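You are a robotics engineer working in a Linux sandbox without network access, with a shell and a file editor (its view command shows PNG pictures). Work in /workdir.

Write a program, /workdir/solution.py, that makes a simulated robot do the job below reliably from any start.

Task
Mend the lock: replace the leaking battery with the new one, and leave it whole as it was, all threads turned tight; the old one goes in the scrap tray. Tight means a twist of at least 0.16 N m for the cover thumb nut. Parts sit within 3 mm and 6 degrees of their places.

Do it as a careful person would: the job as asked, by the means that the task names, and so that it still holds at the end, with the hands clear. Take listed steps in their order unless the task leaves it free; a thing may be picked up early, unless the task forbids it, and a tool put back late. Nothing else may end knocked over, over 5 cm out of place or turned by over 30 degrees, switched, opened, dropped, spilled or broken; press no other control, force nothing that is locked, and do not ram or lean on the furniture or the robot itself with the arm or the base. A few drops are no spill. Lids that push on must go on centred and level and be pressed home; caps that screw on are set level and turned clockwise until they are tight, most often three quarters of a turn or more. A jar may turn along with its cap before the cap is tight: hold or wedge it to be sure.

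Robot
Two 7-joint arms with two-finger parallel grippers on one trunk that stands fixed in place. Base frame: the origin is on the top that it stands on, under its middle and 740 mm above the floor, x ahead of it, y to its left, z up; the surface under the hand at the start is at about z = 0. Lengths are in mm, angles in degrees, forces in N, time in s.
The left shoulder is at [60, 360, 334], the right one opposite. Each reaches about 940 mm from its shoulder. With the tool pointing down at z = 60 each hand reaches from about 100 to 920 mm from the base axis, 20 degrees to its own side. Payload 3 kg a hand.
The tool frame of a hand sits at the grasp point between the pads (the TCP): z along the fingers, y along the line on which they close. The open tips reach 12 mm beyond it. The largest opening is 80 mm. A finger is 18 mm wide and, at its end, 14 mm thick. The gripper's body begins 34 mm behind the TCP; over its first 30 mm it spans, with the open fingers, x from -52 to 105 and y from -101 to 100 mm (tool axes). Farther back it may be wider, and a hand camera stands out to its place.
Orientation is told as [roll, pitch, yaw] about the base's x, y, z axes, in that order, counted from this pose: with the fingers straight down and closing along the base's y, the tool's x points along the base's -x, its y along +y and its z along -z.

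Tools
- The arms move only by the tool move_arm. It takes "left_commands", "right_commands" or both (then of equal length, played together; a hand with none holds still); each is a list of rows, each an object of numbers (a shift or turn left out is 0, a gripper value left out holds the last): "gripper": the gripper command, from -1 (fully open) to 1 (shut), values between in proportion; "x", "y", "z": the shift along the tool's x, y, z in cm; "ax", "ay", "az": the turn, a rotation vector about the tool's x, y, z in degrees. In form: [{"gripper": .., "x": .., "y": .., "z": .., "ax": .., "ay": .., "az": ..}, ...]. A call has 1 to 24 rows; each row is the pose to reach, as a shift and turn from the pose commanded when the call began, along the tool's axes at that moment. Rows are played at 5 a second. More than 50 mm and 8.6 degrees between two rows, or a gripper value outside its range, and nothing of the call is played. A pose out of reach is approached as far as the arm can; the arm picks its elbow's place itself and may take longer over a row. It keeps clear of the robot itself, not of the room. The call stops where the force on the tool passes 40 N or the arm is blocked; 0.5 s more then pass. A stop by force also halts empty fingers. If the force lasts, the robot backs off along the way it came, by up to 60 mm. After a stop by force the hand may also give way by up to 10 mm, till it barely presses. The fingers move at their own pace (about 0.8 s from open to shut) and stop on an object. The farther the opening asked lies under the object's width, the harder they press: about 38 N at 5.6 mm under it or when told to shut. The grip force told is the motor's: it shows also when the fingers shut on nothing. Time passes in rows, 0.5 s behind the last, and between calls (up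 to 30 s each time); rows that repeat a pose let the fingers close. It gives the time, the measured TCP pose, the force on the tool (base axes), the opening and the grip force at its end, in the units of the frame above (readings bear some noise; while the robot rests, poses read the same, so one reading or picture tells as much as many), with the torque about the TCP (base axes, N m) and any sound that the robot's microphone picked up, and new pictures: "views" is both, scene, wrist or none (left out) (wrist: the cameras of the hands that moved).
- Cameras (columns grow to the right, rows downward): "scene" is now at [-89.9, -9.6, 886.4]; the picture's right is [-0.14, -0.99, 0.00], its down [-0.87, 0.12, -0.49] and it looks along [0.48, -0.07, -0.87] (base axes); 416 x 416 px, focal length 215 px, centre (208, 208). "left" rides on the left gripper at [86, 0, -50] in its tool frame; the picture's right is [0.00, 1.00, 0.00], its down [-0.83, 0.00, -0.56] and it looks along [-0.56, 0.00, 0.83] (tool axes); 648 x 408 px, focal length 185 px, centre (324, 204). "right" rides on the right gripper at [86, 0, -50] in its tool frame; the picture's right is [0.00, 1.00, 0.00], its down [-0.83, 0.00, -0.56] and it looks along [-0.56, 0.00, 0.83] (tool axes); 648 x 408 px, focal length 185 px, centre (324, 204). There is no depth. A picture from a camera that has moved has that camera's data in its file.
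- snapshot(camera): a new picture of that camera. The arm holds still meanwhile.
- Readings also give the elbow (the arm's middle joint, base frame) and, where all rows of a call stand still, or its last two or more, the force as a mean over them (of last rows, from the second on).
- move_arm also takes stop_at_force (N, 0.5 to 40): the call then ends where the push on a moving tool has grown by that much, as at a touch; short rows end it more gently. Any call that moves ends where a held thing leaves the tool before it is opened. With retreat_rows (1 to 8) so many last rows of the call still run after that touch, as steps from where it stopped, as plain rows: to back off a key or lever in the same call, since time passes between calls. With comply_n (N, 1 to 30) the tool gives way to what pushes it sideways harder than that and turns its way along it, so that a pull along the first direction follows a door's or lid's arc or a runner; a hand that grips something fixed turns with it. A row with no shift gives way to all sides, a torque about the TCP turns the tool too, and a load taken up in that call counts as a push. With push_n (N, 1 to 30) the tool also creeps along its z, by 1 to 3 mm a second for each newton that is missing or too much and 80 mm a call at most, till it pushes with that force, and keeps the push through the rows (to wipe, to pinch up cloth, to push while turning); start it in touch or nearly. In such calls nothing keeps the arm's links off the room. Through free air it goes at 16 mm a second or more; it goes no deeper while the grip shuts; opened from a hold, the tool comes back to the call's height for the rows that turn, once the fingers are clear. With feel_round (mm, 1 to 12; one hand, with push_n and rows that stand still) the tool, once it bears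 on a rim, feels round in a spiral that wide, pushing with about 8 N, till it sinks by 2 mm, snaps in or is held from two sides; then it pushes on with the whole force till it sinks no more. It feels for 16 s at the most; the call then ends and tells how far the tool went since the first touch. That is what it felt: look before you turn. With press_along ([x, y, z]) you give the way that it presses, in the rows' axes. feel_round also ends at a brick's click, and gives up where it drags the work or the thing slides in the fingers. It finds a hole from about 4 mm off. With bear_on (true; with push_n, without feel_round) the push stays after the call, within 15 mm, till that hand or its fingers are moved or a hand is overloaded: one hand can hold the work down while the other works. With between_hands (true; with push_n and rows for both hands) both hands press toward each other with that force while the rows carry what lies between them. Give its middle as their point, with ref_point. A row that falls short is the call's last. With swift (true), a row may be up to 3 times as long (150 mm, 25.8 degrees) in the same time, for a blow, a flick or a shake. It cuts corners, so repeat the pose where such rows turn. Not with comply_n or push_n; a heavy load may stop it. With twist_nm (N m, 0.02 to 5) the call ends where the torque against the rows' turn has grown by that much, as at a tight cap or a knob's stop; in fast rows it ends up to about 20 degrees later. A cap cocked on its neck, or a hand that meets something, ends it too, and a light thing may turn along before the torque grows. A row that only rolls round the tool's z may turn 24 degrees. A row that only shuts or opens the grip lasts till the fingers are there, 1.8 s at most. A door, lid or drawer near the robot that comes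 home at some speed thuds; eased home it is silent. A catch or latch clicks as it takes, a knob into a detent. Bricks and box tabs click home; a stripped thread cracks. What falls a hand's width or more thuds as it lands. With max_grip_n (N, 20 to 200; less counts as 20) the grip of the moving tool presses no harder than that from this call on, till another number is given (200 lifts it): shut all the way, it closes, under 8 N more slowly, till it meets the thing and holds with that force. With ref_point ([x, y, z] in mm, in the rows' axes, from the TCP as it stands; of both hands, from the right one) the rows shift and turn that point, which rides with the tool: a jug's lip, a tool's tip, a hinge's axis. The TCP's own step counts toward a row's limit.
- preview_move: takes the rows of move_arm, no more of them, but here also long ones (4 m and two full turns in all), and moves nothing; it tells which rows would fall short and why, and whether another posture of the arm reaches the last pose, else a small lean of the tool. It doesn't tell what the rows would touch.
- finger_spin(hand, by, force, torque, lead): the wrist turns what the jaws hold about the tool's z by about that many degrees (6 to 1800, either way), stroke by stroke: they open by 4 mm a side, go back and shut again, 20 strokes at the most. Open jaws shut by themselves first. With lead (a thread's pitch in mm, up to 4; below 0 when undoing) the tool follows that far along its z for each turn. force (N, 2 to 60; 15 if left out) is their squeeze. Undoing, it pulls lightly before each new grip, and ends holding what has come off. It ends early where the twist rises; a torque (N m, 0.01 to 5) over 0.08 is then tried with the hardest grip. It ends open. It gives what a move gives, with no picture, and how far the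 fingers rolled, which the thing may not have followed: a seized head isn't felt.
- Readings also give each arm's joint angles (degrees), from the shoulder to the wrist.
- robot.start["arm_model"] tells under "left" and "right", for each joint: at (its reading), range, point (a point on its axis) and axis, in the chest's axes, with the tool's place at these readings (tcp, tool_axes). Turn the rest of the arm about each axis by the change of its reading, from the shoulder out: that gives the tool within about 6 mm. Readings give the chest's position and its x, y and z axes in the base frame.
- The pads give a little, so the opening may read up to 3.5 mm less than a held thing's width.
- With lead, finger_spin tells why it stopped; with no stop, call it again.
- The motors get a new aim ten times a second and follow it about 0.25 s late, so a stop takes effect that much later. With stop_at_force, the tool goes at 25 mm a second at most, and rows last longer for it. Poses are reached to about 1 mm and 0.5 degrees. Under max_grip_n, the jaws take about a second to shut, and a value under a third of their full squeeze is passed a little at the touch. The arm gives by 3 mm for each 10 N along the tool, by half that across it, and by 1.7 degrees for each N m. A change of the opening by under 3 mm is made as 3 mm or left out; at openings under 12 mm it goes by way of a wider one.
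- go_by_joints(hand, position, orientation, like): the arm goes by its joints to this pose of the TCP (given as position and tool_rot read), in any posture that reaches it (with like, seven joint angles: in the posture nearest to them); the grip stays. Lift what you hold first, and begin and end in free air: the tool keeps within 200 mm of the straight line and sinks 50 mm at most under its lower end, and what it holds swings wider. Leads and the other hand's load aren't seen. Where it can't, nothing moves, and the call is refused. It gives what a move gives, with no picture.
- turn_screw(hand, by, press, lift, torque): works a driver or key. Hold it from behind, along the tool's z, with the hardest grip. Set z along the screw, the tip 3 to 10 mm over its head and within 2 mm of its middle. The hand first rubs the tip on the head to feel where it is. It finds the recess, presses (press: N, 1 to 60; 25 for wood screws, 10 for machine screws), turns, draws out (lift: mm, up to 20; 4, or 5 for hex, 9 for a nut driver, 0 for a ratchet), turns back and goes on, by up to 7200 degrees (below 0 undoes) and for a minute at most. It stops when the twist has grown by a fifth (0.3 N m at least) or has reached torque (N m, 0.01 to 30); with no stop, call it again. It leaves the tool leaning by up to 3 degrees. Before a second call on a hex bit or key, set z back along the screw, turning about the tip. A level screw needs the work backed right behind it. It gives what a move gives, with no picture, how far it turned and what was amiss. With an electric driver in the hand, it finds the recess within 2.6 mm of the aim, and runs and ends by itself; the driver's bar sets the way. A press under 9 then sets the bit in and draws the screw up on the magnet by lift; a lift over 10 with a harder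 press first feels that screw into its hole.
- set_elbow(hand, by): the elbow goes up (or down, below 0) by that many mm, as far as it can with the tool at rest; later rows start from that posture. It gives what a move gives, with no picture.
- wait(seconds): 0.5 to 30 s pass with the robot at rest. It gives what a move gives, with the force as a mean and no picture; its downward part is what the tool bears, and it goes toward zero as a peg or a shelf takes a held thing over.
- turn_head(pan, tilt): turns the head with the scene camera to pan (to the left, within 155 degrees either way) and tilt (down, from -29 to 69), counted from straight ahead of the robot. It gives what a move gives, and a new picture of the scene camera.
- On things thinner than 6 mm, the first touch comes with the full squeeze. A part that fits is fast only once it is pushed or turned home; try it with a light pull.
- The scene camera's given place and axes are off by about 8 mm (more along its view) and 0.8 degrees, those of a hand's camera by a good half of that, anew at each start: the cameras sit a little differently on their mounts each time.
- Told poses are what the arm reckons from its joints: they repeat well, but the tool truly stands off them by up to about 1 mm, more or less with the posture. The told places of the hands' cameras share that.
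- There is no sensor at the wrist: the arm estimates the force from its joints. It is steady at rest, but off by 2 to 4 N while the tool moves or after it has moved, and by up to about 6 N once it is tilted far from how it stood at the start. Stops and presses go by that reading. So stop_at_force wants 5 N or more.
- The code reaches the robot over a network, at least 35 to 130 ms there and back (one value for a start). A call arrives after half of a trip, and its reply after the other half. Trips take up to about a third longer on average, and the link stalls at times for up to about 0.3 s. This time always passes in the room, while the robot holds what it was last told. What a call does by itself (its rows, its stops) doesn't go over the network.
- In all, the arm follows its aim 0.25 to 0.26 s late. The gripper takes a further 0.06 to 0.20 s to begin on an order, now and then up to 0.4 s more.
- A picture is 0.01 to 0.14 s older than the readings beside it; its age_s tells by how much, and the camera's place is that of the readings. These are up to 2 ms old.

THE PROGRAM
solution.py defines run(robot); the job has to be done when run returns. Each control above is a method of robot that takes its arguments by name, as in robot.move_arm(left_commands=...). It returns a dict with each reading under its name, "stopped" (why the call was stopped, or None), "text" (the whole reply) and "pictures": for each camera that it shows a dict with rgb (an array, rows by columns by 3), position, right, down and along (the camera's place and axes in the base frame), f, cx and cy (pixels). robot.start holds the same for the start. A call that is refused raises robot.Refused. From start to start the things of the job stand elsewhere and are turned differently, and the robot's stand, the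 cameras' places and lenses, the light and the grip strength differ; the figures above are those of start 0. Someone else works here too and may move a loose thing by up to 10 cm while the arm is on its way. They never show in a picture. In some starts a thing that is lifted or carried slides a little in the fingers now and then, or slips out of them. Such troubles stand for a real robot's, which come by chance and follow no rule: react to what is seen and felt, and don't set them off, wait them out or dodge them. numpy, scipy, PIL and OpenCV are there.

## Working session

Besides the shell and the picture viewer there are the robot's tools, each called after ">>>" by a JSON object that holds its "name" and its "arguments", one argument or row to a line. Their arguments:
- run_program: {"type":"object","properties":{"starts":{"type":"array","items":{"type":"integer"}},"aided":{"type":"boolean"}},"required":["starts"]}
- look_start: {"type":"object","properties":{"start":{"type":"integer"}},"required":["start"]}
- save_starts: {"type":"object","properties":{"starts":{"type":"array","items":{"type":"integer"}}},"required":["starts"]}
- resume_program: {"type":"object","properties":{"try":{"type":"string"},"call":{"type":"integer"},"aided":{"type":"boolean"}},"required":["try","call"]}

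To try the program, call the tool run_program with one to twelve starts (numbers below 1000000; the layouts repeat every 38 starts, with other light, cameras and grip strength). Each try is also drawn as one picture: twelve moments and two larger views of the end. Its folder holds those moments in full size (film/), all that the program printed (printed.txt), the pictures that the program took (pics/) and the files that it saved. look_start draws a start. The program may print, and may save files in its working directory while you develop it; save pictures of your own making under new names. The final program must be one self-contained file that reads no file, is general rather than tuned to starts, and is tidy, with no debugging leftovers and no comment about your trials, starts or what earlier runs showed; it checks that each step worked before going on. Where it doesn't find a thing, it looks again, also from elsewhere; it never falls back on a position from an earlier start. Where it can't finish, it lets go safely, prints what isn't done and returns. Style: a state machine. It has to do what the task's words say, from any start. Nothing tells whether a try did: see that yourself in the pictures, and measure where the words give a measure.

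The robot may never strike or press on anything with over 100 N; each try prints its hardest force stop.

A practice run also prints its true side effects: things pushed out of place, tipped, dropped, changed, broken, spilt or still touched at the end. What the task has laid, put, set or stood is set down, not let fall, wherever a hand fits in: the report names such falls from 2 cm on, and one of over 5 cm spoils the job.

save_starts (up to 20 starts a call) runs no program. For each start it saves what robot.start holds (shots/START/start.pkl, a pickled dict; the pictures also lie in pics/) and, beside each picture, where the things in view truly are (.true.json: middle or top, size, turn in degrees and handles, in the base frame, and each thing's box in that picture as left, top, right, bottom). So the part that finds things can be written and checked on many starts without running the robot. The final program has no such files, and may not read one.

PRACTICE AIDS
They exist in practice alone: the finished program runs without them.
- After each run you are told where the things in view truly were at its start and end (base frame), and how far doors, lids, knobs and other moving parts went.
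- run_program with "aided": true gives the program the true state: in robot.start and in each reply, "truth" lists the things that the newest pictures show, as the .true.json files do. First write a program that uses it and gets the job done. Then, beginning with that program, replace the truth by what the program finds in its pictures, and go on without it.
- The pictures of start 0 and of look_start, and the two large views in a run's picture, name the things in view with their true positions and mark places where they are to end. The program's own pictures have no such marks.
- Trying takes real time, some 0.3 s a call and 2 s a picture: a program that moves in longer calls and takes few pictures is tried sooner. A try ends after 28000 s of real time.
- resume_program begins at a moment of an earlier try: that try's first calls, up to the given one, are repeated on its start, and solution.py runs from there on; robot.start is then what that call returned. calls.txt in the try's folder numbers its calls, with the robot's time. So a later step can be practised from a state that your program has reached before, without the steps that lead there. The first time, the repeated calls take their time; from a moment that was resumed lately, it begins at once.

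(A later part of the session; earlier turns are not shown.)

>>> {"name": "run_program", "arguments": {
  "starts": [2,6,7,9,13,14,16,17,20,24,26,36],
  "aided": true
}}

```text
start 2: the program ran to its end; ended at 158 s after 115 calls; force stops 0; side effects: none; picture: runs/012_start2/film.png
truly, at the start (base frame, mm): door lock middle [266.0, -70.0, 48.0], turned -134.0 degrees; new battery middle [263.0, -371.0, 17.0], turned 29.0 degrees; lock cover middle [266.0, -70.0, 55.0], turned -134.0 degrees; cover thumb nut middle [347.0, 13.0, 80.0], turned -134.0 degrees; door lever middle [285.0, -124.0, 95.0], turned -134.0 degrees; lock scrap top [268.0, 229.0, 4.0], turned -74.0 degrees; leaflet middle [535.0, -187.0, 133.0], turned -91.0 degrees; parts board middle [283.0, -327.0, 4.0], turned -121.0 degrees; scrap tray middle [268.0, 229.0, 15.0], turned -74.0 degrees
truly, at the end (base frame, mm): door lock middle [266.0, -70.0, 48.0], turned -134.0 degrees; new battery middle [263.0, -371.0, 17.0], turned 29.0 degrees; lock cover middle [266.0, -70.0, 55.0], turned -134.0 degrees; cover thumb nut middle [347.0, 13.0, 80.0], turned -134.0 degrees; cover thumb nut middle [185.0, -153.0, 80.0], turned -134.0 degrees; thumb turn middle [217.0, -120.0, 85.0], turned -134.0 degrees; door lever middle [287.0, -121.0, 64.0], turned -126.0 degrees; lock scrap top [268.0, 229.0, 4.0], turned -74.0 degrees; scrap tray middle [268.0, 229.0, 15.0], turned -74.0 degrees; parts board middle [283.0, -327.0, 4.0], turned -121.0 degrees; leaflet middle [535.0, -187.0, 133.0], turned -91.0 degrees
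very row is in reach
nut -116 [347.  13.] -1 every row is in reach
!lift l t 29.5 [247.8, -88.6, 160.0, -0.2, -0.1, -223.9] err [-0.1, 0.1, 0.0] F [-0.4, 0.4, -1.7] op 22.7 34.5 J [68, 6, -1, 140, 0, 34, -156] heard: pop
a lever op 22.7 22.7 33.8 ([51.0, -0.0, 5.0], 0) ([52.0, 0.0, 5.0], 0) ([52.0, -0.0, 5.0], 0) 
!lift l t 50.3 [217.4, -120.8, 159.8, 0.1, -0.1, -224.0] err [0.0, -0.4, -0.2] F [-0.6, -0.1, 0.6] op 12.6 33.5 J [50, 10, 22, 136, -6, 35, -148] heard: pop
b turn op 12.6 12.6 34.4 ([-0.0, 0.0, 4.0], 0) ([-0.0, -1.0, 4.0], 0) ([0.0, -0.0, 4.0], 0) 
c turn op 12.6 12.6 34.3 ([-1.0, -0.0, 4.0], 0) ([-0.0, -0.0, 4.0], 0) ([-0.0, 0.0, 4.0], 0) 
d lever op 22.7 22.7 33.7 ([51.0, -0.0, 5.0], 0) ([52.0, -0.0, 4.0], 0) ([52.0, -0.0, 4.0], 0) 
e turn op 12.6 12.6 33.6 ([-0.0, -1.0, 4.0], 0) ([-0.0, 0.0, 4.0], 0) ([0.0, 0.0, 3.0], 0) 
seat1 l t 109.1 [217.4, -121.0, 99.3, -0.1, 0.0, -224.2] err [0.0, -0.6, 0.0] F [0.6, 1.3, 2.1] op 12.6 33.9 J [47, 19, 24, 136, -16, 28, -141] stopped in row 7 (left hand): the force on the tool changed by as much as was asked; the commanded pose now lies on the row's line, as far along as the tool got
seat2 l t 111.3 [217.4, -120.9, 99.2, -0.2, -0.1, -224.2] err [0.0, 0.0, 0.0] F [-1.2, 6.3, 14.1] op 12.6 34.5 J [46, 19, 24, 136, -16, 28, -141] 
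seat3 l t 113.6 [217.6, -120.2, 88.6, -0.1, -0.1, -224.2] err [0.0, 0.0, 0.0] F [-1.3, 10.7, 22.3] op 12.6 33.7 J [47, 20, 23, 136, -18, 27, -140] heard: snap
{'name': 'thumb turn', 'centre': [217.0, -120.0, 85.0], 'size': [13.0, 32.0, 22.0], 'yaw': -134.0, 'tilt': 0, 'foot_top_z': [74.0, 96.0]}
f lever op 22.7 22.7 33.8 ([54.0, -0.0, -5.0], 0) ([54.0, -0.0, -5.0], 0) ([54.0, 0.0, -5.0], 0) 
seat1 l t 134.2 [247.0, -88.7, 111.7, 0.0, 0.0, -223.8] err [-0.9, 0.0, 0.0] F [-0.6, 2.7, 0.8] op 22.7 34.2 J [42, 14, 24, 140, -13, 28, -147] stopped in row 5 (left hand): the force on the tool changed by as much as was asked; the commanded pose now lies on the row's line, as far along as the tool got
seat2 l t 136.4 [247.2, -89.1, 111.7, 0.0, 0.1, -223.8] err [0.0, 0.0, 0.0] F [-2.4, 7.0, 12.9] op 22.7 33.9 J [41, 14, 24, 140, -13, 28, -147] 
seat3 l t 138.7 [248.3, -90.4, 110.6, 0.0, 0.2, -223.7] err [0.0, 0.0, 0.0] F [-2.4, 9.1, 25.2] op 22.7 34.6 J [42, 15, 24, 140, -13, 27, -147] 
{'name': 'door lever', 'centre': [287.0, -121.0, 64.0], 'size': [23.0, 126.0, 42.0], 'yaw': -126.0, 'tilt': 54, 'foot_top_z': [0.0, 128.0]}
CHANGED door lever [285.0, -124.0, 95.0] [287.0, -121.0, 64.0] -126.0

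start 6: the program ran to its end; ended at 101 s after 83 calls; force stops 1, the hardest at 40 N; side effects: none; picture: runs/012_start6/film.png
truly, at the start (base frame, mm): door lock middle [289.0, -100.0, 48.0], turned -39.0 degrees; new battery middle [314.0, -455.0, 13.0], turned 155.0 degrees; lock cover middle [289.0, -100.0, 55.0], turned -39.0 degrees; cover thumb nut middle [379.0, -173.0, 80.0], turned -39.0 degrees; thumb turn middle [343.0, -144.0, 85.0], turned -39.0 degrees; door lever middle [341.0, -76.0, 95.0], turned -39.0 degrees; lock scrap top [310.0, 178.0, 4.0], turned -117.0 degrees; leaflet middle [582.0, -110.0, 133.0], turned -87.0 degrees; parts board middle [341.0, -372.0, 4.0], turned -115.0 degrees; scrap tray middle [310.0, 178.0, 15.0], turned -117.0 degrees
truly, at the end (base frame, mm): door lock middle [289.0, -99.0, 48.0], turned -39.0 degrees; new battery middle [314.0, -455.0, 13.0], turned 155.0 degrees; lock cover middle [289.0, -99.0, 55.0], turned -39.0 degrees; cover thumb nut middle [199.0, -26.0, 80.0], turned -39.0 degrees; cover thumb nut middle [379.0, -172.0, 80.0], turned -39.0 degrees; door lever middle [344.0, -73.0, 99.0], turned -39.0 degrees; lock scrap top [310.0, 178.0, 4.0], turned -117.0 degrees; parts board middle [341.0, -372.0, 4.0], turned -115.0 degrees; scrap tray middle [310.0, 178.0, 15.0], turned -117.0 degrees
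nut 116 [ 379. -173.] 1 every row is in reach
nut 116 [ 379. -173.] -1 every row is in reach
nut -116 [199. -27.] 1 every row is in reach
nut -116 [199. -27.] -1 every row is in reach
!lift l t 26.9 [308.8, -116.4, 159.5, 0.0, 0.1, -128.9] err [-0.4, -0.0, -0.5] F [1.5, -0.7, -1.8] op 22.8 30.0 J [27, 16, 35, 129, -15, 38, -56] heard: pop
a lever op 22.8 22.8 29.7 ([51.0, -0.0, 5.0], 0) ([52.0, -0.0, 5.0], 0) ([50.0, -1.0, 5.0], 1) 
!carry l t 50.1 [470.0, 339.4, 159.7, -0.1, 0.1, -179.8] err [0.0, 0.0, 0.0] F [0.4, -2.3, -1.0] op 0.0 23.2 J [-4, -5, 7, 154, 1, 30, -178] heard: thud | stopped in row 15 (left hand): the held thing left the tool; the commanded pose is now the measured one
!lower l t 52.1 [469.9, 339.8, 34.2, 0.0, 0.1, -179.8] err [0.0, 0.0, 0.0] F [1.2, -0.9, 1.7] op 0.0 23.4 J [-3, 19, 4, 152, -8, 9, -171] stopped in row 7 (left hand): the force on the tool passed its limit at 40 N (the readings are from after the stop); the commanded pose is now the measured one
b turn op 12.6 0.0 23.4 ([-0.0, -0.0, 4.0], 0) ([0.0, -1.0, 4.0], 0) ([-9.0, 10.0, 23.0], 0) SLID
LOST {'name': 'thumb turn', 'centre': [461.0, 328.0, 11.0], 'size': [13.0, 32.0, 22.0], 'yaw': -105.0, 'tilt': 0, 'foot_top_z': [0.0, 22.0]} {'name': 'thumb turn', 'centre': [461.0, 328.0, 11.0], 'size': [13.0, 32.0, 22.0], 'yaw': -105.0, 'tilt': 0, 'foot_top_z': [0.0, 22.0]}
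d lever op 22.8 22.8 30.6 ([51.0, -0.0, 4.0], 0) ([50.0, -0.0, 5.0], 0) ([50.0, -0.0, 4.0], 0) 
f lever op 22.8 22.8 30.5 ([51.0, -1.0, 5.0], 0) ([51.0, -0.0, 5.0], 0) ([52.0, -1.0, 8.0], 3) SLID
seat1 l t 82.4 [310.4, -116.1, 121.6, -0.3, 0.0, -129.1] err [1.2, 0.3, 0.0] F [0.3, 0.3, 1.2] op 22.8 30.1 J [31, 21, 30, 129, -18, 34, -54] stopped in row 4 (left hand): the force on the tool changed by as much as was asked; the commanded pose now lies on the row's line, as far along as the tool got
seat2 l t 84.5 [310.5, -116.2, 121.5, -0.4, 0.1, -129.1] err [0.0, 0.0, 0.0] F [-1.9, 4.3, 12.9] op 22.8 30.0 J [31, 21, 30, 129, -18, 34, -54] 
seat3 l t 86.7 [310.6, -116.7, 120.7, -0.3, 0.2, -129.0] err [0.0, 0.0, 0.0] F [-3.0, 7.9, 25.8] op 22.8 30.1 J [32, 21, 30, 129, -19, 34, -54] 
{'name': 'door lever', 'centre': [344.0, -73.0, 99.0], 'size': [23.0, 126.0, 42.0], 'yaw': -39.0, 'tilt': 13, 'foot_top_z': [64.0, 135.0]}
CHANGED door lever [341.0, -76.0, 95.0] [344.0, -73.0, 99.0] -39.0

start 7: the program ran to its end; ended at 158 s after 115 calls; force stops 0; side effects: none; picture: runs/012_start7/film.png
truly, at the start (base frame, mm): door lock middle [172.0, -108.0, 48.0], turned -101.0 degrees; new battery middle [259.0, -384.0, 17.0], turned 164.0 degrees; lock cover middle [172.0, -108.0, 55.0], turned -101.0 degrees; door lever middle [218.0, -143.0, 95.0], turned -101.0 degrees; lock scrap top [329.0, 209.0, 4.0], turned -101.0 degrees; leaflet middle [531.0, -82.0, 133.0], turned -82.0 degrees; parts board middle [253.0, -422.0, 4.0], turned -70.0 degrees; scrap tray middle [329.0, 209.0, 15.0], turned -101.0 degrees
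truly, at the end (base frame, mm): door lock middle [172.0, -108.0, 48.0], turned -101.0 degrees; new battery middle [259.0, -384.0, 17.0], turned 164.0 degrees; lock cover middle [172.0, -108.0, 55.0], turned -101.0 degrees; cover thumb nut middle [194.0, 6.0, 80.0], turned -101.0 degrees; cover thumb nut middle [150.0, -222.0, 80.0], turned -101.0 degrees; thumb turn middle [159.0, -176.0, 85.0], turned -101.0 degrees; door lever middle [218.0, -143.0, 95.0], turned -101.0 degrees; lock scrap top [329.0, 209.0, 4.0], turned -101.0 degrees; scrap tray middle [329.0, 209.0, 15.0], turned -101.0 degrees; parts board middle [253.0, -422.0, 4.0], turned -70.0 degrees
1.0 degrees; no 
nut 116 [ 150. -222.] -1 left hand would fall short: row 1, 2, 3, 4, 5, 6, 7, 8, 9, 10, 11, 12 (row 1: the arm would meet the other arm; short by 26.0 mm and 41.0 degrees; no 
nut -116 [194.   6.] 1 every row is in reach
nut -116 [194.   6.] -1 every row is in reach
!lift l t 28.3 [166.9, -132.7, 160.6, 0.1, 0.3, -190.9] err [-0.1, 0.8, 0.6] F [0.5, 0.8, -3.1] op 22.8 29.2 J [49, 10, 28, 136, -8, 35, -107] heard: pop
a lever op 22.8 22.8 28.8 ([52.0, -1.0, 5.0], 0) ([52.0, -1.0, 6.0], 0) ([50.0, 0.0, 6.0], 0) SLID
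b turn op 12.8 12.8 29.5 ([-1.0, -1.0, 4.0], 0) ([-1.0, -1.0, 5.0], 0) ([-2.0, -0.0, 4.0], 0) 
c turn op 12.5 12.8 28.8 ([-1.0, -1.0, 4.0], 1) ([-1.0, -0.0, 4.0], 1) ([-2.0, 0.0, 4.0], 1) 
d lever op 22.8 22.8 29.0 ([52.0, -1.0, 5.0], 0) ([51.0, -0.0, 5.0], 0) ([51.0, 0.0, 6.0], 0) 
e turn op 12.8 12.8 28.8 ([-2.0, -1.0, 4.0], 0) ([-1.0, -1.0, 3.0], 0) ([-1.0, -1.0, 4.0], 0) 
seat1 l t 109.7 [159.7, -176.5, 90.1, 0.2, 0.2, -191.0] err [1.1, 0.2, 0.0] F [-1.0, 1.3, -0.5] op 12.8 28.9 J [50, 26, 28, 127, -24, 31, -95] stopped in row 9 (left hand): the force on the tool changed by as much as was asked; the commanded pose now lies on the row's line, as far along as the tool got
seat2 l t 111.9 [159.3, -176.9, 89.0, 0.2, 0.2, -191.0] err [0.0, 0.0, 0.0] F [-2.1, 7.2, 13.8] op 12.8 28.8 J [50, 26, 28, 127, -24, 31, -95] heard: snap
seat3 l t 114.1 [159.3, -177.0, 88.9, 0.3, 0.2, -191.0] err [0.0, 0.0, 0.0] F [-3.4, 13.2, 27.3] op 12.8 29.0 J [50, 26, 28, 127, -24, 31, -95] 
{'name': 'thumb turn', 'centre': [159.0, -176.0, 85.0], 'size': [13.0, 32.0, 22.0], 'yaw': -101.0, 'tilt': 0, 'foot_top_z': [74.0, 96.0]}
f lever op 23.0 23.0 29.0 ([52.0, -0.0, -4.0], 0) ([52.0, -0.0, -4.0], 0) ([53.0, -1.0, -4.0], 0) 
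seat1 l t 135.9 [166.2, -133.4, 92.1, 0.0, 0.0, -191.1] err [-0.8, 0.1, 0.0] F [0.2, 0.6, 0.1] op 23.0 29.0 J [44, 22, 32, 135, -24, 28, -96] stopped in row 9 (left hand): the force on the tool changed by as much as was asked; the commanded pose now lies on the row's line, as far along as the tool got
seat2 l t 138.2 [166.0, -133.2, 90.5, 0.0, 0.1, -191.2] err [0.0, 0.0, 0.0] F [-3.7, 6.0, 13.2] op 23.0 29.2 J [44, 22, 32, 135, -24, 28, -96] heard: snap
seat3 l t 140.4 [166.0, -133.2, 90.5, 0.1, 0.2, -191.2] err [0.0, 0.0, 0.0] F [-4.9, 11.0, 26.2] op 23.0 28.5 J [44, 22, 32, 135, -25, 28, -96] 
{'name': 'door lever', 'centre': [218.0, -143.0, 95.0], 'size': [23.0, 126.0, 42.0], 'yaw': -101.0, 'tilt': 0, 'foot_top_z': [74.0, 116.0]}

start 9: the program ran to its end; ended at 149 s after 115 calls; force stops 0; side effects: none; picture: runs/012_start9/film.png
truly, at the start (base frame, mm): door lock middle [342.0, -101.0, 48.0], turned -67.0 degrees; new battery middle [258.0, -439.0, 17.0], turned -98.0 degrees; lock cover middle [342.0, -101.0, 55.0], turned -67.0 degrees; cover thumb nut middle [296.0, 6.0, 80.0], turned -67.0 degrees; cover thumb nut middle [388.0, -207.0, 80.0], turned -67.0 degrees; thumb turn middle [370.0, -165.0, 85.0], turned -67.0 degrees; door lever middle [400.0, -104.0, 95.0], turned -67.0 degrees; lock scrap top [263.0, 176.0, 4.0], turned -68.0 degrees; leaflet middle [617.0, -131.0, 133.0], turned -85.0 degrees; parts board middle [276.0, -393.0, 4.0], turned -70.0 degrees
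truly, at the end (base frame, mm): door lock middle [342.0, -101.0, 48.0], turned -67.0 degrees; new battery middle [258.0, -439.0, 17.0], turned -98.0 degrees; lock cover middle [342.0, -101.0, 55.0], turned -67.0 degrees; cover thumb nut middle [296.0, 6.0, 80.0], turned -67.0 degrees; cover thumb nut middle [388.0, -207.0, 80.0], turned -67.0 degrees; thumb turn middle [370.0, -165.0, 85.0], turned -67.0 degrees; door lever middle [400.0, -104.0, 95.0], turned -67.0 degrees; lock scrap top [263.0, 176.0, 4.0], turned -68.0 degrees; parts board middle [276.0, -393.0, 4.0], turned -70.0 degrees; scrap tray middle [263.0, 176.0, 15.0], turned -68.0 degrees
ch
nut 116 [ 387. -208.] -1 every row is in reach
nut -116 [297.   6.] 1 every row is in reach
nut -116 [297.   6.] -1 every row is in reach
!lift l t 27.3 [352.4, -125.3, 160.4, 0.0, -0.3, -157.0] err [0.2, -0.4, 0.4] F [-0.8, -0.5, -2.5] op 22.6 33.9 J [23, 21, 36, 123, -18, 41, -86] heard: pop
a lever op 22.6 22.6 33.6 ([53.0, -0.0, 5.0], 0) ([53.0, -1.0, 5.0], 0) ([53.0, -0.0, 5.0], 0) 
!lift l t 46.6 [368.9, -166.0, 160.4, 0.1, 0.1, -157.1] err [-0.5, -0.6, 0.4] F [-2.3, -0.3, -2.4] op 12.6 34.5 J [28, 28, 34, 113, -21, 45, -84] heard: pop
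b turn op 12.6 12.6 33.9 ([1.0, 0.0, 4.0], 0) ([1.0, 0.0, 4.0], 0) ([2.0, 0.0, 4.0], 0) 
c turn op 12.6 12.6 33.9 ([1.0, 1.0, 4.0], 0) ([1.0, 1.0, 4.0], 0) ([1.0, -0.0, 4.0], 0) 
d lever op 22.6 22.6 33.8 ([54.0, -0.0, 4.0], 0) ([54.0, -0.0, 4.0], 0) ([54.0, -0.0, 4.0], 0) 
e turn op 12.6 12.6 33.7 ([1.0, -0.0, 4.0], 0) ([1.0, 0.0, 4.0], 0) ([1.0, 0.0, 4.0], 0) 
seat1 l t 102.5 [369.7, -165.8, 99.6, -0.1, 0.0, -156.8] err [0.3, -0.4, 0.0] F [-2.1, 0.9, -0.5] op 12.6 34.8 J [20, 39, 41, 112, -37, 43, -74] stopped in row 8 (left hand): the force on the tool changed by as much as was asked; the commanded pose now lies on the row's line, as far along as the tool got
seat2 l t 104.7 [369.6, -165.7, 99.3, -0.2, 0.2, -156.8] err [0.0, 0.0, 0.0] F [-5.1, 6.9, 14.0] op 12.6 33.6 J [20, 39, 41, 112, -37, 44, -73] 
seat3 l t 106.9 [369.3, -165.4, 88.0, 0.0, 0.1, -156.8] err [0.0, 0.0, 0.0] F [-6.7, 8.8, 22.5] op 12.6 34.3 J [21, 40, 40, 112, -38, 42, -73] heard: snap
{'name': 'thumb turn', 'centre': [370.0, -165.0, 85.0], 'size': [13.0, 32.0, 22.0], 'yaw': -67.0, 'tilt': 0, 'foot_top_z': [74.0, 96.0]}
f lever op 22.8 22.8 34.2 ([53.0, 1.0, -7.0], 0) ([52.0, -0.0, -7.0], 0) ([52.0, 0.0, -7.0], 0) 
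seat1 l t 128.1 [352.3, -125.1, 89.5, 0.1, -0.1, -157.2] err [0.1, -0.2, 0.0] F [-1.6, 1.7, 1.4] op 22.8 34.1 J [16, 34, 42, 122, -38, 38, -73] stopped in row 9 (left hand): the force on the tool changed by as much as was asked; the commanded pose now lies on the row's line, as far along as the tool got
seat2 l t 130.3 [352.4, -125.1, 89.3, 0.1, 0.0, -157.1] err [0.0, 0.0, 0.0] F [-3.4, 5.8, 12.9] op 22.8 34.2 J [16, 34, 42, 122, -38, 38, -73] 
seat3 l t 132.4 [352.6, -124.5, 88.5, 0.1, 0.0, -157.1] err [0.0, 0.0, 0.0] F [-6.0, 12.8, 25.6] op 22.8 34.3 J [17, 34, 41, 122, -38, 38, -73] heard: snap
{'name': 'door lever', 'centre': [400.0, -104.0, 95.0], 'size': [23.0, 126.0, 42.0], 'yaw': -67.0, 'tilt': 0, 'foot_top_z': [74.0, 116.0]}

start 13: the program ran to its end; ended at 124 s after 98 calls; force stops 0; side effects: none; picture: runs/012_start13/film.png
truly, at the start (base frame, mm): door lock middle [178.0, -126.0, 48.0], turned -92.0 degrees; new battery middle [303.0, -433.0, 17.0], turned -87.0 degrees; lock cover middle [178.0, -126.0, 55.0], turned -92.0 degrees; door lever middle [228.0, -154.0, 95.0], turned -92.0 degrees; lock scrap top [278.0, 193.0, 4.0], turned -118.0 degrees; leaflet middle [609.0, -98.0, 133.0], turned -89.0 degrees
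truly, at the end (base frame, mm): door lock middle [178.0, -126.0, 48.0], turned -92.0 degrees; new battery middle [303.0, -433.0, 17.0], turned -87.0 degrees; lock cover middle [178.0, -126.0, 55.0], turned -92.0 degrees; cover thumb nut middle [182.0, -10.0, 80.0], turned -92.0 degrees; cover thumb nut middle [173.0, -242.0, 80.0], turned -92.0 degrees; thumb turn middle [175.0, -196.0, 85.0], turned -92.0 degrees; door lever middle [613.0, 421.0, 21.0], turned -92.0 degrees; lock scrap top [278.0, 193.0, 4.0], turned -118.0 degrees; scrap tray middle [278.0, 193.0, 15.0], turned -118.0 degrees; parts board middle [267.0, -396.0, 4.0], turned -64.0 degrees
3, 4, 5, 6, 7, 8, 9, 10, 11, 12 (row 1: the arm would meet the other arm; short by 15.0 mm and 32.0 degrees; no 
nut 116 [ 174. -242.] -1 left hand would fall short: row 1, 2, 3, 4, 5, 6, 7, 8, 9, 10, 11, 12 (row 1: the arm would meet the other arm; short by 15.0 mm and 32.0 degrees; no 
nut -116 [182. -10.] 1 every row is in reach
nut -116 [182. -10.] -1 every row is in reach
!lift l t 28.2 [176.8, -152.2, 160.9, 0.0, 0.1, -181.9] err [-0.3, -0.2, 0.9] F [-0.1, 1.4, -2.3] op 22.7 35.0 J [52, 12, 25, 132, -9, 37, -98] heard: pop
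a lever op 22.7 22.7 34.2 ([51.0, -0.0, 6.0], 0) ([51.0, 0.0, 6.0], 0) ([52.0, -0.0, 6.0], 0) 
!lift l t 49.0 [175.3, -195.8, 159.7, 0.0, 0.1, -182.0] err [-0.3, 0.2, -0.3] F [-1.6, 2.2, -1.2] op 12.5 35.0 J [48, 20, 30, 123, -16, 41, -93] heard: pop
b turn op 12.5 12.5 35.5 ([-1.0, -0.0, 4.0], 0) ([-0.0, 0.0, 4.0], 0) ([-1.0, -0.0, 3.0], 0) 
c turn op 12.5 12.5 35.0 ([-1.0, -0.0, 4.0], 0) ([-1.0, 0.0, 4.0], 0) ([-1.0, -0.0, 4.0], 0) 
!lift l t 81.9 [560.2, 419.6, 137.4, 0.0, 0.1, -179.9] err [0.0, 0.0, 0.0] F [-0.6, 1.7, -1.2] op 0.0 27.5 J [-2, 11, -5, 137, 2, 32, -188] stopped in row 5 (left hand): the held thing left the tool; the commanded pose is now the measured one
d lever op 22.7 0.0 27.9 ([52.0, -0.0, 5.0], 0) ([53.0, -1.0, 116.0], 0) ([53.0, -51.0, 13.0], 0) SLID
LOST {'name': 'door lever', 'centre': [613.0, 421.0, 21.0], 'size': [23.0, 126.0, 42.0], 'yaw': -92.0, 'tilt': 0, 'foot_top_z': [0.0, 42.0]} {'name': 'door lever', 'centre': [613.0, 421.0, 21.0], 'size': [23.0, 126.0, 42.0], 'yaw': -92.0, 'tilt': 0, 'foot_top_z': [0.0, 42.0]}
e turn op 12.5 12.5 35.4 ([-1.0, -0.0, 4.0], 0) ([-0.0, -0.0, 4.0], 0) ([-0.0, 0.0, 3.0], 0) 
seat1 l t 103.7 [175.2, -196.5, 90.0, 0.1, 0.2, -182.0] err [-0.4, -0.5, 0.0] F [-1.5, 0.8, 0.5] op 12.5 34.7 J [47, 30, 30, 122, -27, 34, -85] stopped in row 9 (left hand): the force on the tool changed by as much as was asked; the commanded pose now lies on the row's line, as far along as the tool got
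seat2 l t 105.9 [175.4, -196.4, 88.6, 0.2, 0.2, -182.0] err [0.0, 0.0, 0.0] F [-2.6, 3.9, 13.2] op 12.5 35.4 J [47, 30, 30, 122, -27, 34, -85] heard: snap
seat3 l t 108.1 [175.4, -196.4, 88.5, 0.3, 0.3, -182.0] err [0.0, 0.0, 0.0] F [-4.0, 9.8, 26.9] op 12.5 35.1 J [47, 30, 30, 122, -27, 34, -85] 
{'name': 'thumb turn', 'centre': [175.0, -196.0, 85.0], 'size': [13.0, 32.0, 22.0], 'yaw': -92.0, 'tilt': 0, 'foot_top_z': [74.0, 96.0]}
CHANGED door lever [228.0, -154.0, 95.0] [613.0, 421.0, 21.0] -92.0

start 14: the program ran to its end; ended at 152 s after 115 calls; force stops 0; side effects: none; picture: runs/012_start14/film.png
truly, at the start (base frame, mm): door lock middle [285.0, 8.0, 48.0], turned -107.0 degrees; new battery middle [296.0, -342.0, 14.0], turned -134.0 degrees; lock cover middle [285.0, 8.0, 55.0], turned -107.0 degrees; door lever middle [327.0, -32.0, 95.0], turned -107.0 degrees; lock scrap top [255.0, 303.0, 4.0], turned -100.0 degrees; leaflet middle [547.0, -7.0, 133.0], turned -93.0 degrees; scrap tray middle [255.0, 303.0, 15.0], turned -100.0 degrees; parts board middle [250.0, -302.0, 4.0], turned -111.0 degrees
truly, at the end (base frame, mm): door lock middle [285.0, 8.0, 48.0], turned -107.0 degrees; new battery middle [296.0, -342.0, 14.0], turned -134.0 degrees; lock cover middle [285.0, 8.0, 55.0], turned -107.0 degrees; cover thumb nut middle [320.0, 119.0, 80.0], turned -107.0 degrees; cover thumb nut middle [251.0, -103.0, 80.0], turned -107.0 degrees; thumb turn middle [265.0, -59.0, 85.0], turned -107.0 degrees; door lever middle [327.0, -32.0, 95.0], turned -107.0 degrees; lock scrap top [255.0, 303.0, 4.0], turned -100.0 degrees; scrap tray middle [255.0, 303.0, 15.0], turned -100.0 degrees; parts board middle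 [250.0, -302.0, 4.0], turned -111.0 degrees
nut 116 [ 251. -103.] 1 every row is in reach
nut 116 [ 251. -103.] -1 every row is in reach
nut -116 [319. 119.] 1 every row is in reach
nut -116 [319. 119.] -1 every row is in reach
!lift l t 28.0 [276.9, -16.7, 160.7, 0.1, -0.4, -196.8] err [-0.5, 0.2, 0.7] F [-1.0, -1.2, -1.7] op 22.7 42.7 J [47, -1, 13, 150, 1, 32, -138] heard: pop
a lever op 22.7 22.7 43.2 ([52.0, 0.0, 5.0], 0) ([52.0, 0.0, 5.0], 0) ([52.0, 0.0, 5.0], 0) 
b turn op 12.6 12.6 42.9 ([1.0, -0.0, 4.0], 0) ([0.0, 0.0, 4.0], 0) ([-0.0, 0.0, 4.0], 0) 
c turn op 12.6 12.6 43.1 ([0.0, -0.0, 3.0], 0) ([0.0, -1.0, 4.0], 0) ([-0.0, -0.0, 3.0], 0) 
d lever op 22.7 22.7 42.9 ([52.0, 0.0, 4.0], 0) ([52.0, 0.0, 5.0], 0) ([51.0, -0.0, 5.0], 0) 
e turn op 12.6 12.6 42.9 ([1.0, -1.0, 4.0], 0) ([1.0, 0.0, 4.0], 0) ([1.0, -1.0, 4.0], 0) 
seat1 l t 104.4 [264.5, -59.1, 100.0, -0.1, -0.2, -197.0] err [-0.0, -0.2, 0.0] F [-0.4, -0.6, -0.9] op 12.6 43.2 J [40, 13, 22, 144, -12, 25, -124] stopped in row 7 (left hand): the force on the tool changed by as much as was asked; the commanded pose now lies on the row's line, as far along as the tool got
seat2 l t 106.6 [264.2, -59.2, 99.7, -0.1, -0.1, -197.0] err [0.0, 0.0, 0.0] F [-3.4, 4.8, 14.2] op 12.6 43.4 J [40, 14, 22, 144, -12, 24, -124] 
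seat3 l t 108.8 [263.6, -58.8, 88.4, 0.0, 0.1, -197.0] err [0.0, 0.0, 0.0] F [-6.0, 7.1, 21.2] op 12.6 43.4 J [41, 15, 21, 144, -14, 23, -123] heard: snap
{'name': 'thumb turn', 'centre': [265.0, -59.0, 85.0], 'size': [13.0, 32.0, 22.0], 'yaw': -107.0, 'tilt': 0, 'foot_top_z': [74.0, 96.0]}
f lever op 22.7 22.7 42.6 ([51.0, -0.0, -3.0], 0) ([51.0, -0.0, -2.0], 0) ([51.0, -0.0, -3.0], 0) 
seat1 l t 129.7 [278.2, -17.3, 93.4, -0.1, -0.2, -197.0] err [0.8, -0.4, 0.0] F [-1.8, -0.7, 1.0] op 22.7 42.7 J [34, 11, 24, 149, -12, 21, -128] stopped in row 9 (left hand): the force on the tool changed by as much as was asked; the commanded pose now lies on the row's line, as far along as the tool got
seat2 l t 131.9 [278.6, -17.7, 93.1, 0.0, 0.0, -197.0] err [0.0, 0.0, 0.0] F [-3.8, 1.1, 13.1] op 22.7 43.2 J [34, 11, 24, 149, -12, 21, -128] 
seat3 l t 134.1 [278.3, -17.4, 92.0, 0.0, 0.1, -196.9] err [0.0, 0.0, 0.0] F [-6.6, 6.4, 25.6] op 22.7 42.9 J [34, 11, 24, 149, -13, 21, -128] heard: snap
{'name': 'door lever', 'centre': [327.0, -32.0, 95.0], 'size': [23.0, 126.0, 42.0], 'yaw': -107.0, 'tilt': 0, 'foot_top_z': [74.0, 116.0]}

start 16: the program ran to its end; ended at 152 s after 115 calls; force stops 0; side effects: none; picture: runs/012_start16/film.png
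truly, at the start (base frame, mm): door lock middle [140.0, -92.0, 48.0], turned -99.0 degrees; new battery middle [242.0, -405.0, 17.0], turned 39.0 degrees; lock cover middle [140.0, -92.0, 55.0], turned -99.0 degrees; door lever middle [187.0, -126.0, 95.0], turned -99.0 degrees; lock scrap top [334.0, 83.0, 4.0], turned -103.0 degrees; leaflet middle [590.0, -210.0, 133.0], turned -97.0 degrees; scrap tray middle [334.0, 83.0, 15.0], turned -103.0 degrees; parts board middle [276.0, -422.0, 4.0], turned -98.0 degrees
truly, at the end (base frame, mm): door lock middle [140.0, -92.0, 48.0], turned -99.0 degrees; new battery middle [242.0, -405.0, 17.0], turned 39.0 degrees; lock cover middle [140.0, -92.0, 55.0], turned -99.0 degrees; cover thumb nut middle [157.0, 22.0, 80.0], turned -99.0 degrees; cover thumb nut middle [122.0, -207.0, 80.0], turned -99.0 degrees; thumb turn middle [129.0, -161.0, 85.0], turned -99.0 degrees; door lever middle [187.0, -126.0, 95.0], turned -99.0 degrees; lock scrap top [334.0, 83.0, 4.0], turned -103.0 degrees; parts board middle [276.0, -422.0, 4.0], turned -98.0 degrees; scrap tray middle [334.0, 83.0, 15.0], turned -103.0 degrees; leaflet middle [590.0, -210.0, 133.0], turned -97.0 degrees
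.0 degrees)
nut 116 [ 122. -207.] 1 left hand would fall short: row 1, 2, 3, 4, 5, 6, 7, 8, 9, 10, 11, 12 (row 1: the arm would meet the other arm; short by 26.0 mm and 32.0 degrees; no 
nut 116 [ 122. -207.] -1 left hand would fall short: row 1, 2, 3, 4, 5, 6, 7, 8, 9, 10, 11, 12 (row 1: the arm would meet the other arm; short by 26.0 mm and 32.0 degrees; no 
nut -116 [158.  23.] 1 every row is in reach
nut -116 [158.  23.] -1 every row is in reach
a lever op 22.7 22.7 44.1 ([51.0, 0.0, 4.0], 0) ([52.0, 0.0, 4.0], 0) ([51.0, -0.0, 5.0], 0) 
b turn op 12.3 12.3 44.1 ([-0.0, 0.0, 6.0], 0) ([0.0, 0.0, 6.0], 0) ([1.0, 0.0, 6.0], 0) 
c turn op 12.5 12.5 43.3 ([1.0, -0.0, 3.0], 0) ([0.0, 0.0, 3.0], 0) ([0.0, 0.0, 4.0], 0) 
d lever op 22.7 22.7 44.0 ([51.0, 0.0, 4.0], 0) ([52.0, -0.0, 4.0], 0) ([51.0, -0.0, 4.0], 0) 
e turn op 12.5 12.5 44.2 ([1.0, 0.0, 4.0], 0) ([1.0, -0.0, 4.0], 0) ([1.0, 0.0, 3.0], 0) 
seat1 l t 105.1 [128.9, -161.0, 90.1, 0.2, -0.3, -188.8] err [-0.1, 0.1, 0.0] F [-1.9, -1.0, 2.0] op 12.5 43.9 J [52, 24, 29, 131, -23, 29, -90] stopped in row 9 (left hand): the force on the tool changed by as much as was asked; the commanded pose now lies on the row's line, as far along as the tool got
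seat2 l t 107.3 [128.9, -161.5, 89.8, 0.4, -0.2, -188.9] err [0.0, 0.0, 0.0] F [-2.4, 2.3, 14.0] op 12.5 44.1 J [52, 24, 29, 131, -23, 29, -90] 
seat3 l t 109.4 [128.7, -161.3, 89.1, 0.3, -0.1, -188.9] err [0.0, 0.0, 0.0] F [-3.4, 7.6, 26.5] op 12.5 44.8 J [52, 24, 29, 131, -23, 29, -90] heard: snap
{'name': 'thumb turn', 'centre': [129.0, -161.0, 85.0], 'size': [13.0, 32.0, 22.0], 'yaw': -99.0, 'tilt': 0, 'foot_top_z': [74.0, 96.0]}
f lever op 22.9 22.9 43.9 ([50.0, -1.0, -4.0], 0) ([50.0, -0.0, -4.0], 0) ([50.0, -0.0, -4.0], 0) 
seat1 l t 130.2 [137.3, -117.6, 106.6, -0.2, -0.1, -189.0] err [1.4, 0.1, 0.0] F [0.1, -1.0, -0.7] op 22.9 44.4 J [44, 17, 35, 140, -20, 28, -94] stopped in row 5 (left hand): the force on the tool changed by as much as was asked; the commanded pose now lies on the row's line, as far along as the tool got
seat2 l t 132.4 [136.8, -118.5, 91.7, -0.1, 0.1, -189.0] err [0.0, 0.0, 0.0] F [2.0, -0.1, 6.7] op 22.9 44.2 J [45, 19, 33, 139, -24, 26, -91] 
seat3 l t 134.6 [137.5, -117.9, 91.0, 0.0, 0.1, -189.0] err [0.0, 0.0, 0.0] F [0.9, 7.2, 25.8] op 22.9 43.7 J [45, 19, 32, 139, -24, 26, -91] heard: snap
{'name': 'door lever', 'centre': [187.0, -126.0, 95.0], 'size': [23.0, 126.0, 42.0], 'yaw': -99.0, 'tilt': 0, 'foot_top_z': [74.0, 116.0]}

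start 17: the program ran to its end; ended at 143 s after 112 calls; force stops 0; side effects: none; picture: runs/012_start17/film.png
truly, at the start (base frame, mm): door lock middle [206.0, -102.0, 48.0], turned -57.0 degrees; new battery middle [315.0, -344.0, 16.0], turned -67.0 degrees; lock cover middle [206.0, -102.0, 55.0], turned -57.0 degrees; door lever middle [263.0, -96.0, 95.0], turned -57.0 degrees; lock scrap top [297.0, 187.0, 4.0], turned -96.0 degrees; leaflet middle [566.0, -46.0, 133.0], turned -93.0 degrees; scrap tray middle [297.0, 187.0, 15.0], turned -96.0 degrees; parts board middle [263.0, -360.0, 4.0], turned -97.0 degrees
truly, at the end (base frame, mm): door lock middle [206.0, -102.0, 48.0], turned -57.0 degrees; new battery middle [315.0, -344.0, 16.0], turned -67.0 degrees; lock cover middle [206.0, -102.0, 55.0], turned -57.0 degrees; cover thumb nut middle [143.0, -4.0, 80.0], turned -57.0 degrees; cover thumb nut middle [268.0, -200.0, 80.0], turned -57.0 degrees; thumb turn middle [243.0, -161.0, 85.0], turned -57.0 degrees; door lever middle [614.0, 378.0, 21.0], turned -94.0 degrees; lock scrap top [297.0, 187.0, 4.0], turned -96.0 degrees; scrap tray middle [297.0, 187.0, 15.0], turned -96.0 degrees; parts board middle [263.0, -360.0, 4.0], turned -97.0 degrees; leaflet middle [566.0, -46.0, 133.0], turned -93.0 degrees
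nut 116 [ 269. -199.] 1 every row is in reach
nut 116 [ 269. -199.] -1 every row is in reach
nut -116 [143.  -5.] 1 every row is in reach
nut -116 [143.  -5.] -1 every row is in reach
!lift l t 27.6 [220.5, -123.5, 159.6, 0.1, -0.1, -147.0] err [0.3, 0.3, -0.4] F [-0.9, 0.0, -3.6] op 22.7 28.6 J [34, 12, 36, 135, -12, 36, -67] heard: pop
a lever op 22.7 22.7 29.3 ([51.0, 0.0, 5.0], 0) ([51.0, 1.0, 5.0], 0) ([51.0, 0.0, 5.0], 0) 
!lift l t 47.7 [243.8, -160.9, 159.9, 0.1, -0.1, -147.0] err [-0.3, -0.2, -0.1] F [-0.5, 0.7, -2.5] op 12.6 29.3 J [38, 18, 32, 126, -15, 39, -66] heard: pop
b turn op 12.6 12.6 28.9 ([-1.0, -0.0, 4.0], 0) ([-1.0, -0.0, 4.0], 0) ([-1.0, -0.0, 4.0], 0) 
c turn op 12.6 12.6 29.1 ([-0.0, -0.0, 4.0], 0) ([-0.0, -0.0, 3.0], 0) ([-1.0, -0.0, 4.0], 0) 
d lever op 22.7 22.7 28.6 ([51.0, -0.0, 5.0], 0) ([51.0, -0.0, 5.0], 0) ([51.0, 0.0, 5.0], 0) 
e turn op 12.6 12.6 29.2 ([-1.0, -1.0, 4.0], 0) ([-0.0, -1.0, 4.0], 0) ([-0.0, 0.0, 4.0], 0) 
seat1 l t 104.8 [243.9, -160.7, 90.2, 0.0, 0.0, -147.2] err [-0.2, 0.0, 0.0] F [-0.3, 1.0, 2.0] op 12.6 29.3 J [36, 29, 33, 125, -28, 33, -57] stopped in row 9 (left hand): the force on the tool changed by as much as was asked; the commanded pose now lies on the row's line, as far along as the tool got
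seat2 l t 107.0 [243.8, -160.9, 89.9, 0.1, 0.1, -147.2] err [0.0, 0.0, 0.0] F [-1.8, 6.0, 14.2] op 12.6 28.9 J [36, 29, 33, 125, -28, 33, -57] 
seat3 l t 109.2 [243.6, -160.9, 89.2, 0.2, 0.1, -147.2] err [0.0, 0.0, 0.0] F [-2.9, 10.8, 26.7] op 12.6 29.3 J [36, 29, 33, 125, -29, 33, -57] heard: snap
{'name': 'thumb turn', 'centre': [243.0, -161.0, 85.0], 'size': [13.0, 32.0, 22.0], 'yaw': -57.0, 'tilt': 0, 'foot_top_z': [74.0, 96.0]}
!lift l t 121.9 [558.5, 371.3, 133.1, -0.2, -0.1, -179.6] err [0.0, 0.0, 0.0] F [0.1, 1.5, -0.5] op 0.0 23.0 J [-20, 12, 18, 138, -7, 31, -176] stopped in row 5 (left hand): the held thing left the tool; the commanded pose is now the measured one
f lever op 22.7 0.0 22.9 ([54.0, 0.0, -5.0], 0) ([56.0, -6.0, 112.0], 0) ([603.0, -206.0, 109.0], 0) SLID
LOST {'name': 'door lever', 'centre': [614.0, 378.0, 21.0], 'size': [23.0, 126.0, 42.0], 'yaw': -94.0, 'tilt': 0, 'foot_top_z': [0.0, 42.0]} None
CHANGED door lever [263.0, -96.0, 95.0] [614.0, 378.0, 21.0] -94.0

start 20: the program ran to its end; ended at 146 s after 115 calls; force stops 0; side effects: none; picture: runs/012_start20/film.png
truly, at the start (base frame, mm): door lock middle [388.0, -124.0, 48.0], turned -103.0 degrees; new battery middle [273.0, -380.0, 17.0], turned -74.0 degrees; lock cover middle [388.0, -124.0, 55.0], turned -103.0 degrees; cover thumb nut middle [414.0, -11.0, 80.0], turned -103.0 degrees; thumb turn middle [372.0, -192.0, 85.0], turned -103.0 degrees; door lever middle [432.0, -161.0, 95.0], turned -103.0 degrees; lock scrap top [265.0, 146.0, 4.0], turned -71.0 degrees; leaflet middle [618.0, -84.0, 133.0], turned -91.0 degrees; parts board middle [269.0, -411.0, 4.0], turned -110.0 degrees
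truly, at the end (base frame, mm): door lock middle [388.0, -124.0, 48.0], turned -103.0 degrees; new battery middle [273.0, -380.0, 17.0], turned -74.0 degrees; lock cover middle [388.0, -124.0, 55.0], turned -103.0 degrees; cover thumb nut middle [414.0, -11.0, 80.0], turned -103.0 degrees; cover thumb nut middle [361.0, -237.0, 80.0], turned -103.0 degrees; thumb turn middle [372.0, -192.0, 85.0], turned -103.0 degrees; door lever middle [432.0, -161.0, 95.0], turned -103.0 degrees; lock scrap top [265.0, 146.0, 4.0], turned -71.0 degrees; parts board middle [269.0, -411.0, 4.0], turned -110.0 degrees; scrap tray middle [265.0, 146.0, 15.0], turned -71.0 degrees
7.] -1 every row is in reach
nut -116 [414. -11.] 1 every row is in reach
nut -116 [414. -11.] -1 every row is in reach
!lift l t 26.7 [382.6, -149.7, 160.3, 0.0, -0.2, -193.1] err [0.4, -0.4, 0.3] F [-0.1, -0.1, -1.9] op 22.7 44.7 J [26, 26, 33, 115, -20, 45, -122] heard: pop
a lever op 22.7 22.7 44.2 ([51.0, 0.0, 5.0], 0) ([51.0, -0.0, 5.0], 0) ([51.0, -0.0, 4.0], 0) 
!lift l t 46.2 [373.0, -192.5, 160.8, 0.1, 0.2, -192.9] err [0.7, -0.3, 0.8] F [0.5, -1.0, -0.8] op 12.4 44.2 J [29, 32, 35, 107, -24, 48, -117] heard: pop
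b turn op 12.4 12.4 43.8 ([-1.0, 0.0, 5.0], 0) ([-1.0, -0.0, 5.0], 0) ([-1.0, 0.0, 5.0], 0) 
c turn op 12.4 12.4 44.8 ([-1.0, -0.0, 4.0], 0) ([-1.0, -0.0, 4.0], 0) ([-1.0, -0.0, 4.0], 0) 
d lever op 22.7 22.7 43.9 ([51.0, -1.0, 5.0], 0) ([51.0, -1.0, 4.0], 0) ([51.0, -0.0, 5.0], 0) 
e turn op 12.4 12.4 44.7 ([-1.0, 0.0, 4.0], 0) ([-1.0, 0.0, 4.0], 0) ([-1.0, -0.0, 4.0], 0) 
seat1 l t 101.6 [372.3, -192.5, 90.3, 0.2, 0.2, -192.9] err [0.0, -0.3, 0.0] F [0.7, -0.2, 1.8] op 12.4 43.9 J [23, 43, 40, 106, -39, 45, -109] stopped in row 9 (left hand): the force on the tool changed by as much as was asked; the commanded pose now lies on the row's line, as far along as the tool got
seat2 l t 103.8 [372.7, -192.6, 89.9, 0.1, 0.3, -193.0] err [0.0, 0.0, 0.0] F [-1.5, 4.8, 14.0] op 12.4 44.5 J [23, 43, 40, 106, -39, 45, -109] 
seat3 l t 105.9 [372.7, -192.1, 89.0, 0.2, 0.1, -193.0] err [0.0, 0.0, 0.0] F [-4.7, 10.4, 26.5] op 12.4 43.7 J [23, 43, 40, 106, -39, 45, -109] heard: snap
{'name': 'thumb turn', 'centre': [372.0, -192.0, 85.0], 'size': [13.0, 32.0, 22.0], 'yaw': -103.0, 'tilt': 0, 'foot_top_z': [74.0, 96.0]}
f lever op 22.7 22.7 44.7 ([51.0, -0.0, -5.0], 0) ([52.0, -0.0, -5.0], 0) ([51.0, -1.0, -5.0], 0) 
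seat1 l t 124.5 [382.0, -149.7, 110.4, -0.2, -0.1, -193.0] err [-0.2, -0.4, 0.0] F [0.4, 0.5, 0.2] op 22.7 44.0 J [17, 37, 43, 114, -36, 44, -112] stopped in row 4 (left hand): the force on the tool changed by as much as was asked; the commanded pose now lies on the row's line, as far along as the tool got
seat2 l t 126.7 [382.0, -149.6, 91.3, -0.1, 0.0, -193.0] err [0.0, 0.0, 0.0] F [0.2, 0.7, 4.1] op 22.7 43.2 J [18, 39, 41, 113, -38, 42, -111] 
seat3 l t 128.8 [382.2, -149.2, 90.4, -0.1, 0.0, -193.0] err [0.0, 0.0, 0.0] F [-5.0, 11.8, 25.6] op 22.7 43.8 J [18, 39, 41, 113, -38, 42, -111] heard: snap
{'name': 'door lever', 'centre': [432.0, -161.0, 95.0], 'size': [23.0, 126.0, 42.0], 'yaw': -103.0, 'tilt': 0, 'foot_top_z': [74.0, 116.0]}

start 24: the program ran to its end; ended at 149 s after 115 calls; force stops 0; side effects: none; picture: runs/012_start24/film.png
truly, at the start (base frame, mm): door lock middle [139.0, -57.0, 48.0], turned -99.0 degrees; new battery middle [251.0, -297.0, 17.0], turned -5.0 degrees; lock cover middle [139.0, -57.0, 55.0], turned -99.0 degrees; cover thumb nut middle [157.0, 58.0, 80.0], turned -99.0 degrees; cover thumb nut middle [120.0, -171.0, 80.0], turned -99.0 degrees; thumb turn middle [127.0, -126.0, 85.0], turned -99.0 degrees; door lever middle [185.0, -91.0, 95.0], turned -99.0 degrees; lock scrap top [345.0, 111.0, 4.0], turned 145.0 degrees; leaflet middle [592.0, -64.0, 133.0], turned -87.0 degrees; scrap tray middle [345.0, 111.0, 15.0], turned 145.0 degrees; parts board middle [251.0, -341.0, 4.0], turned -126.0 degrees
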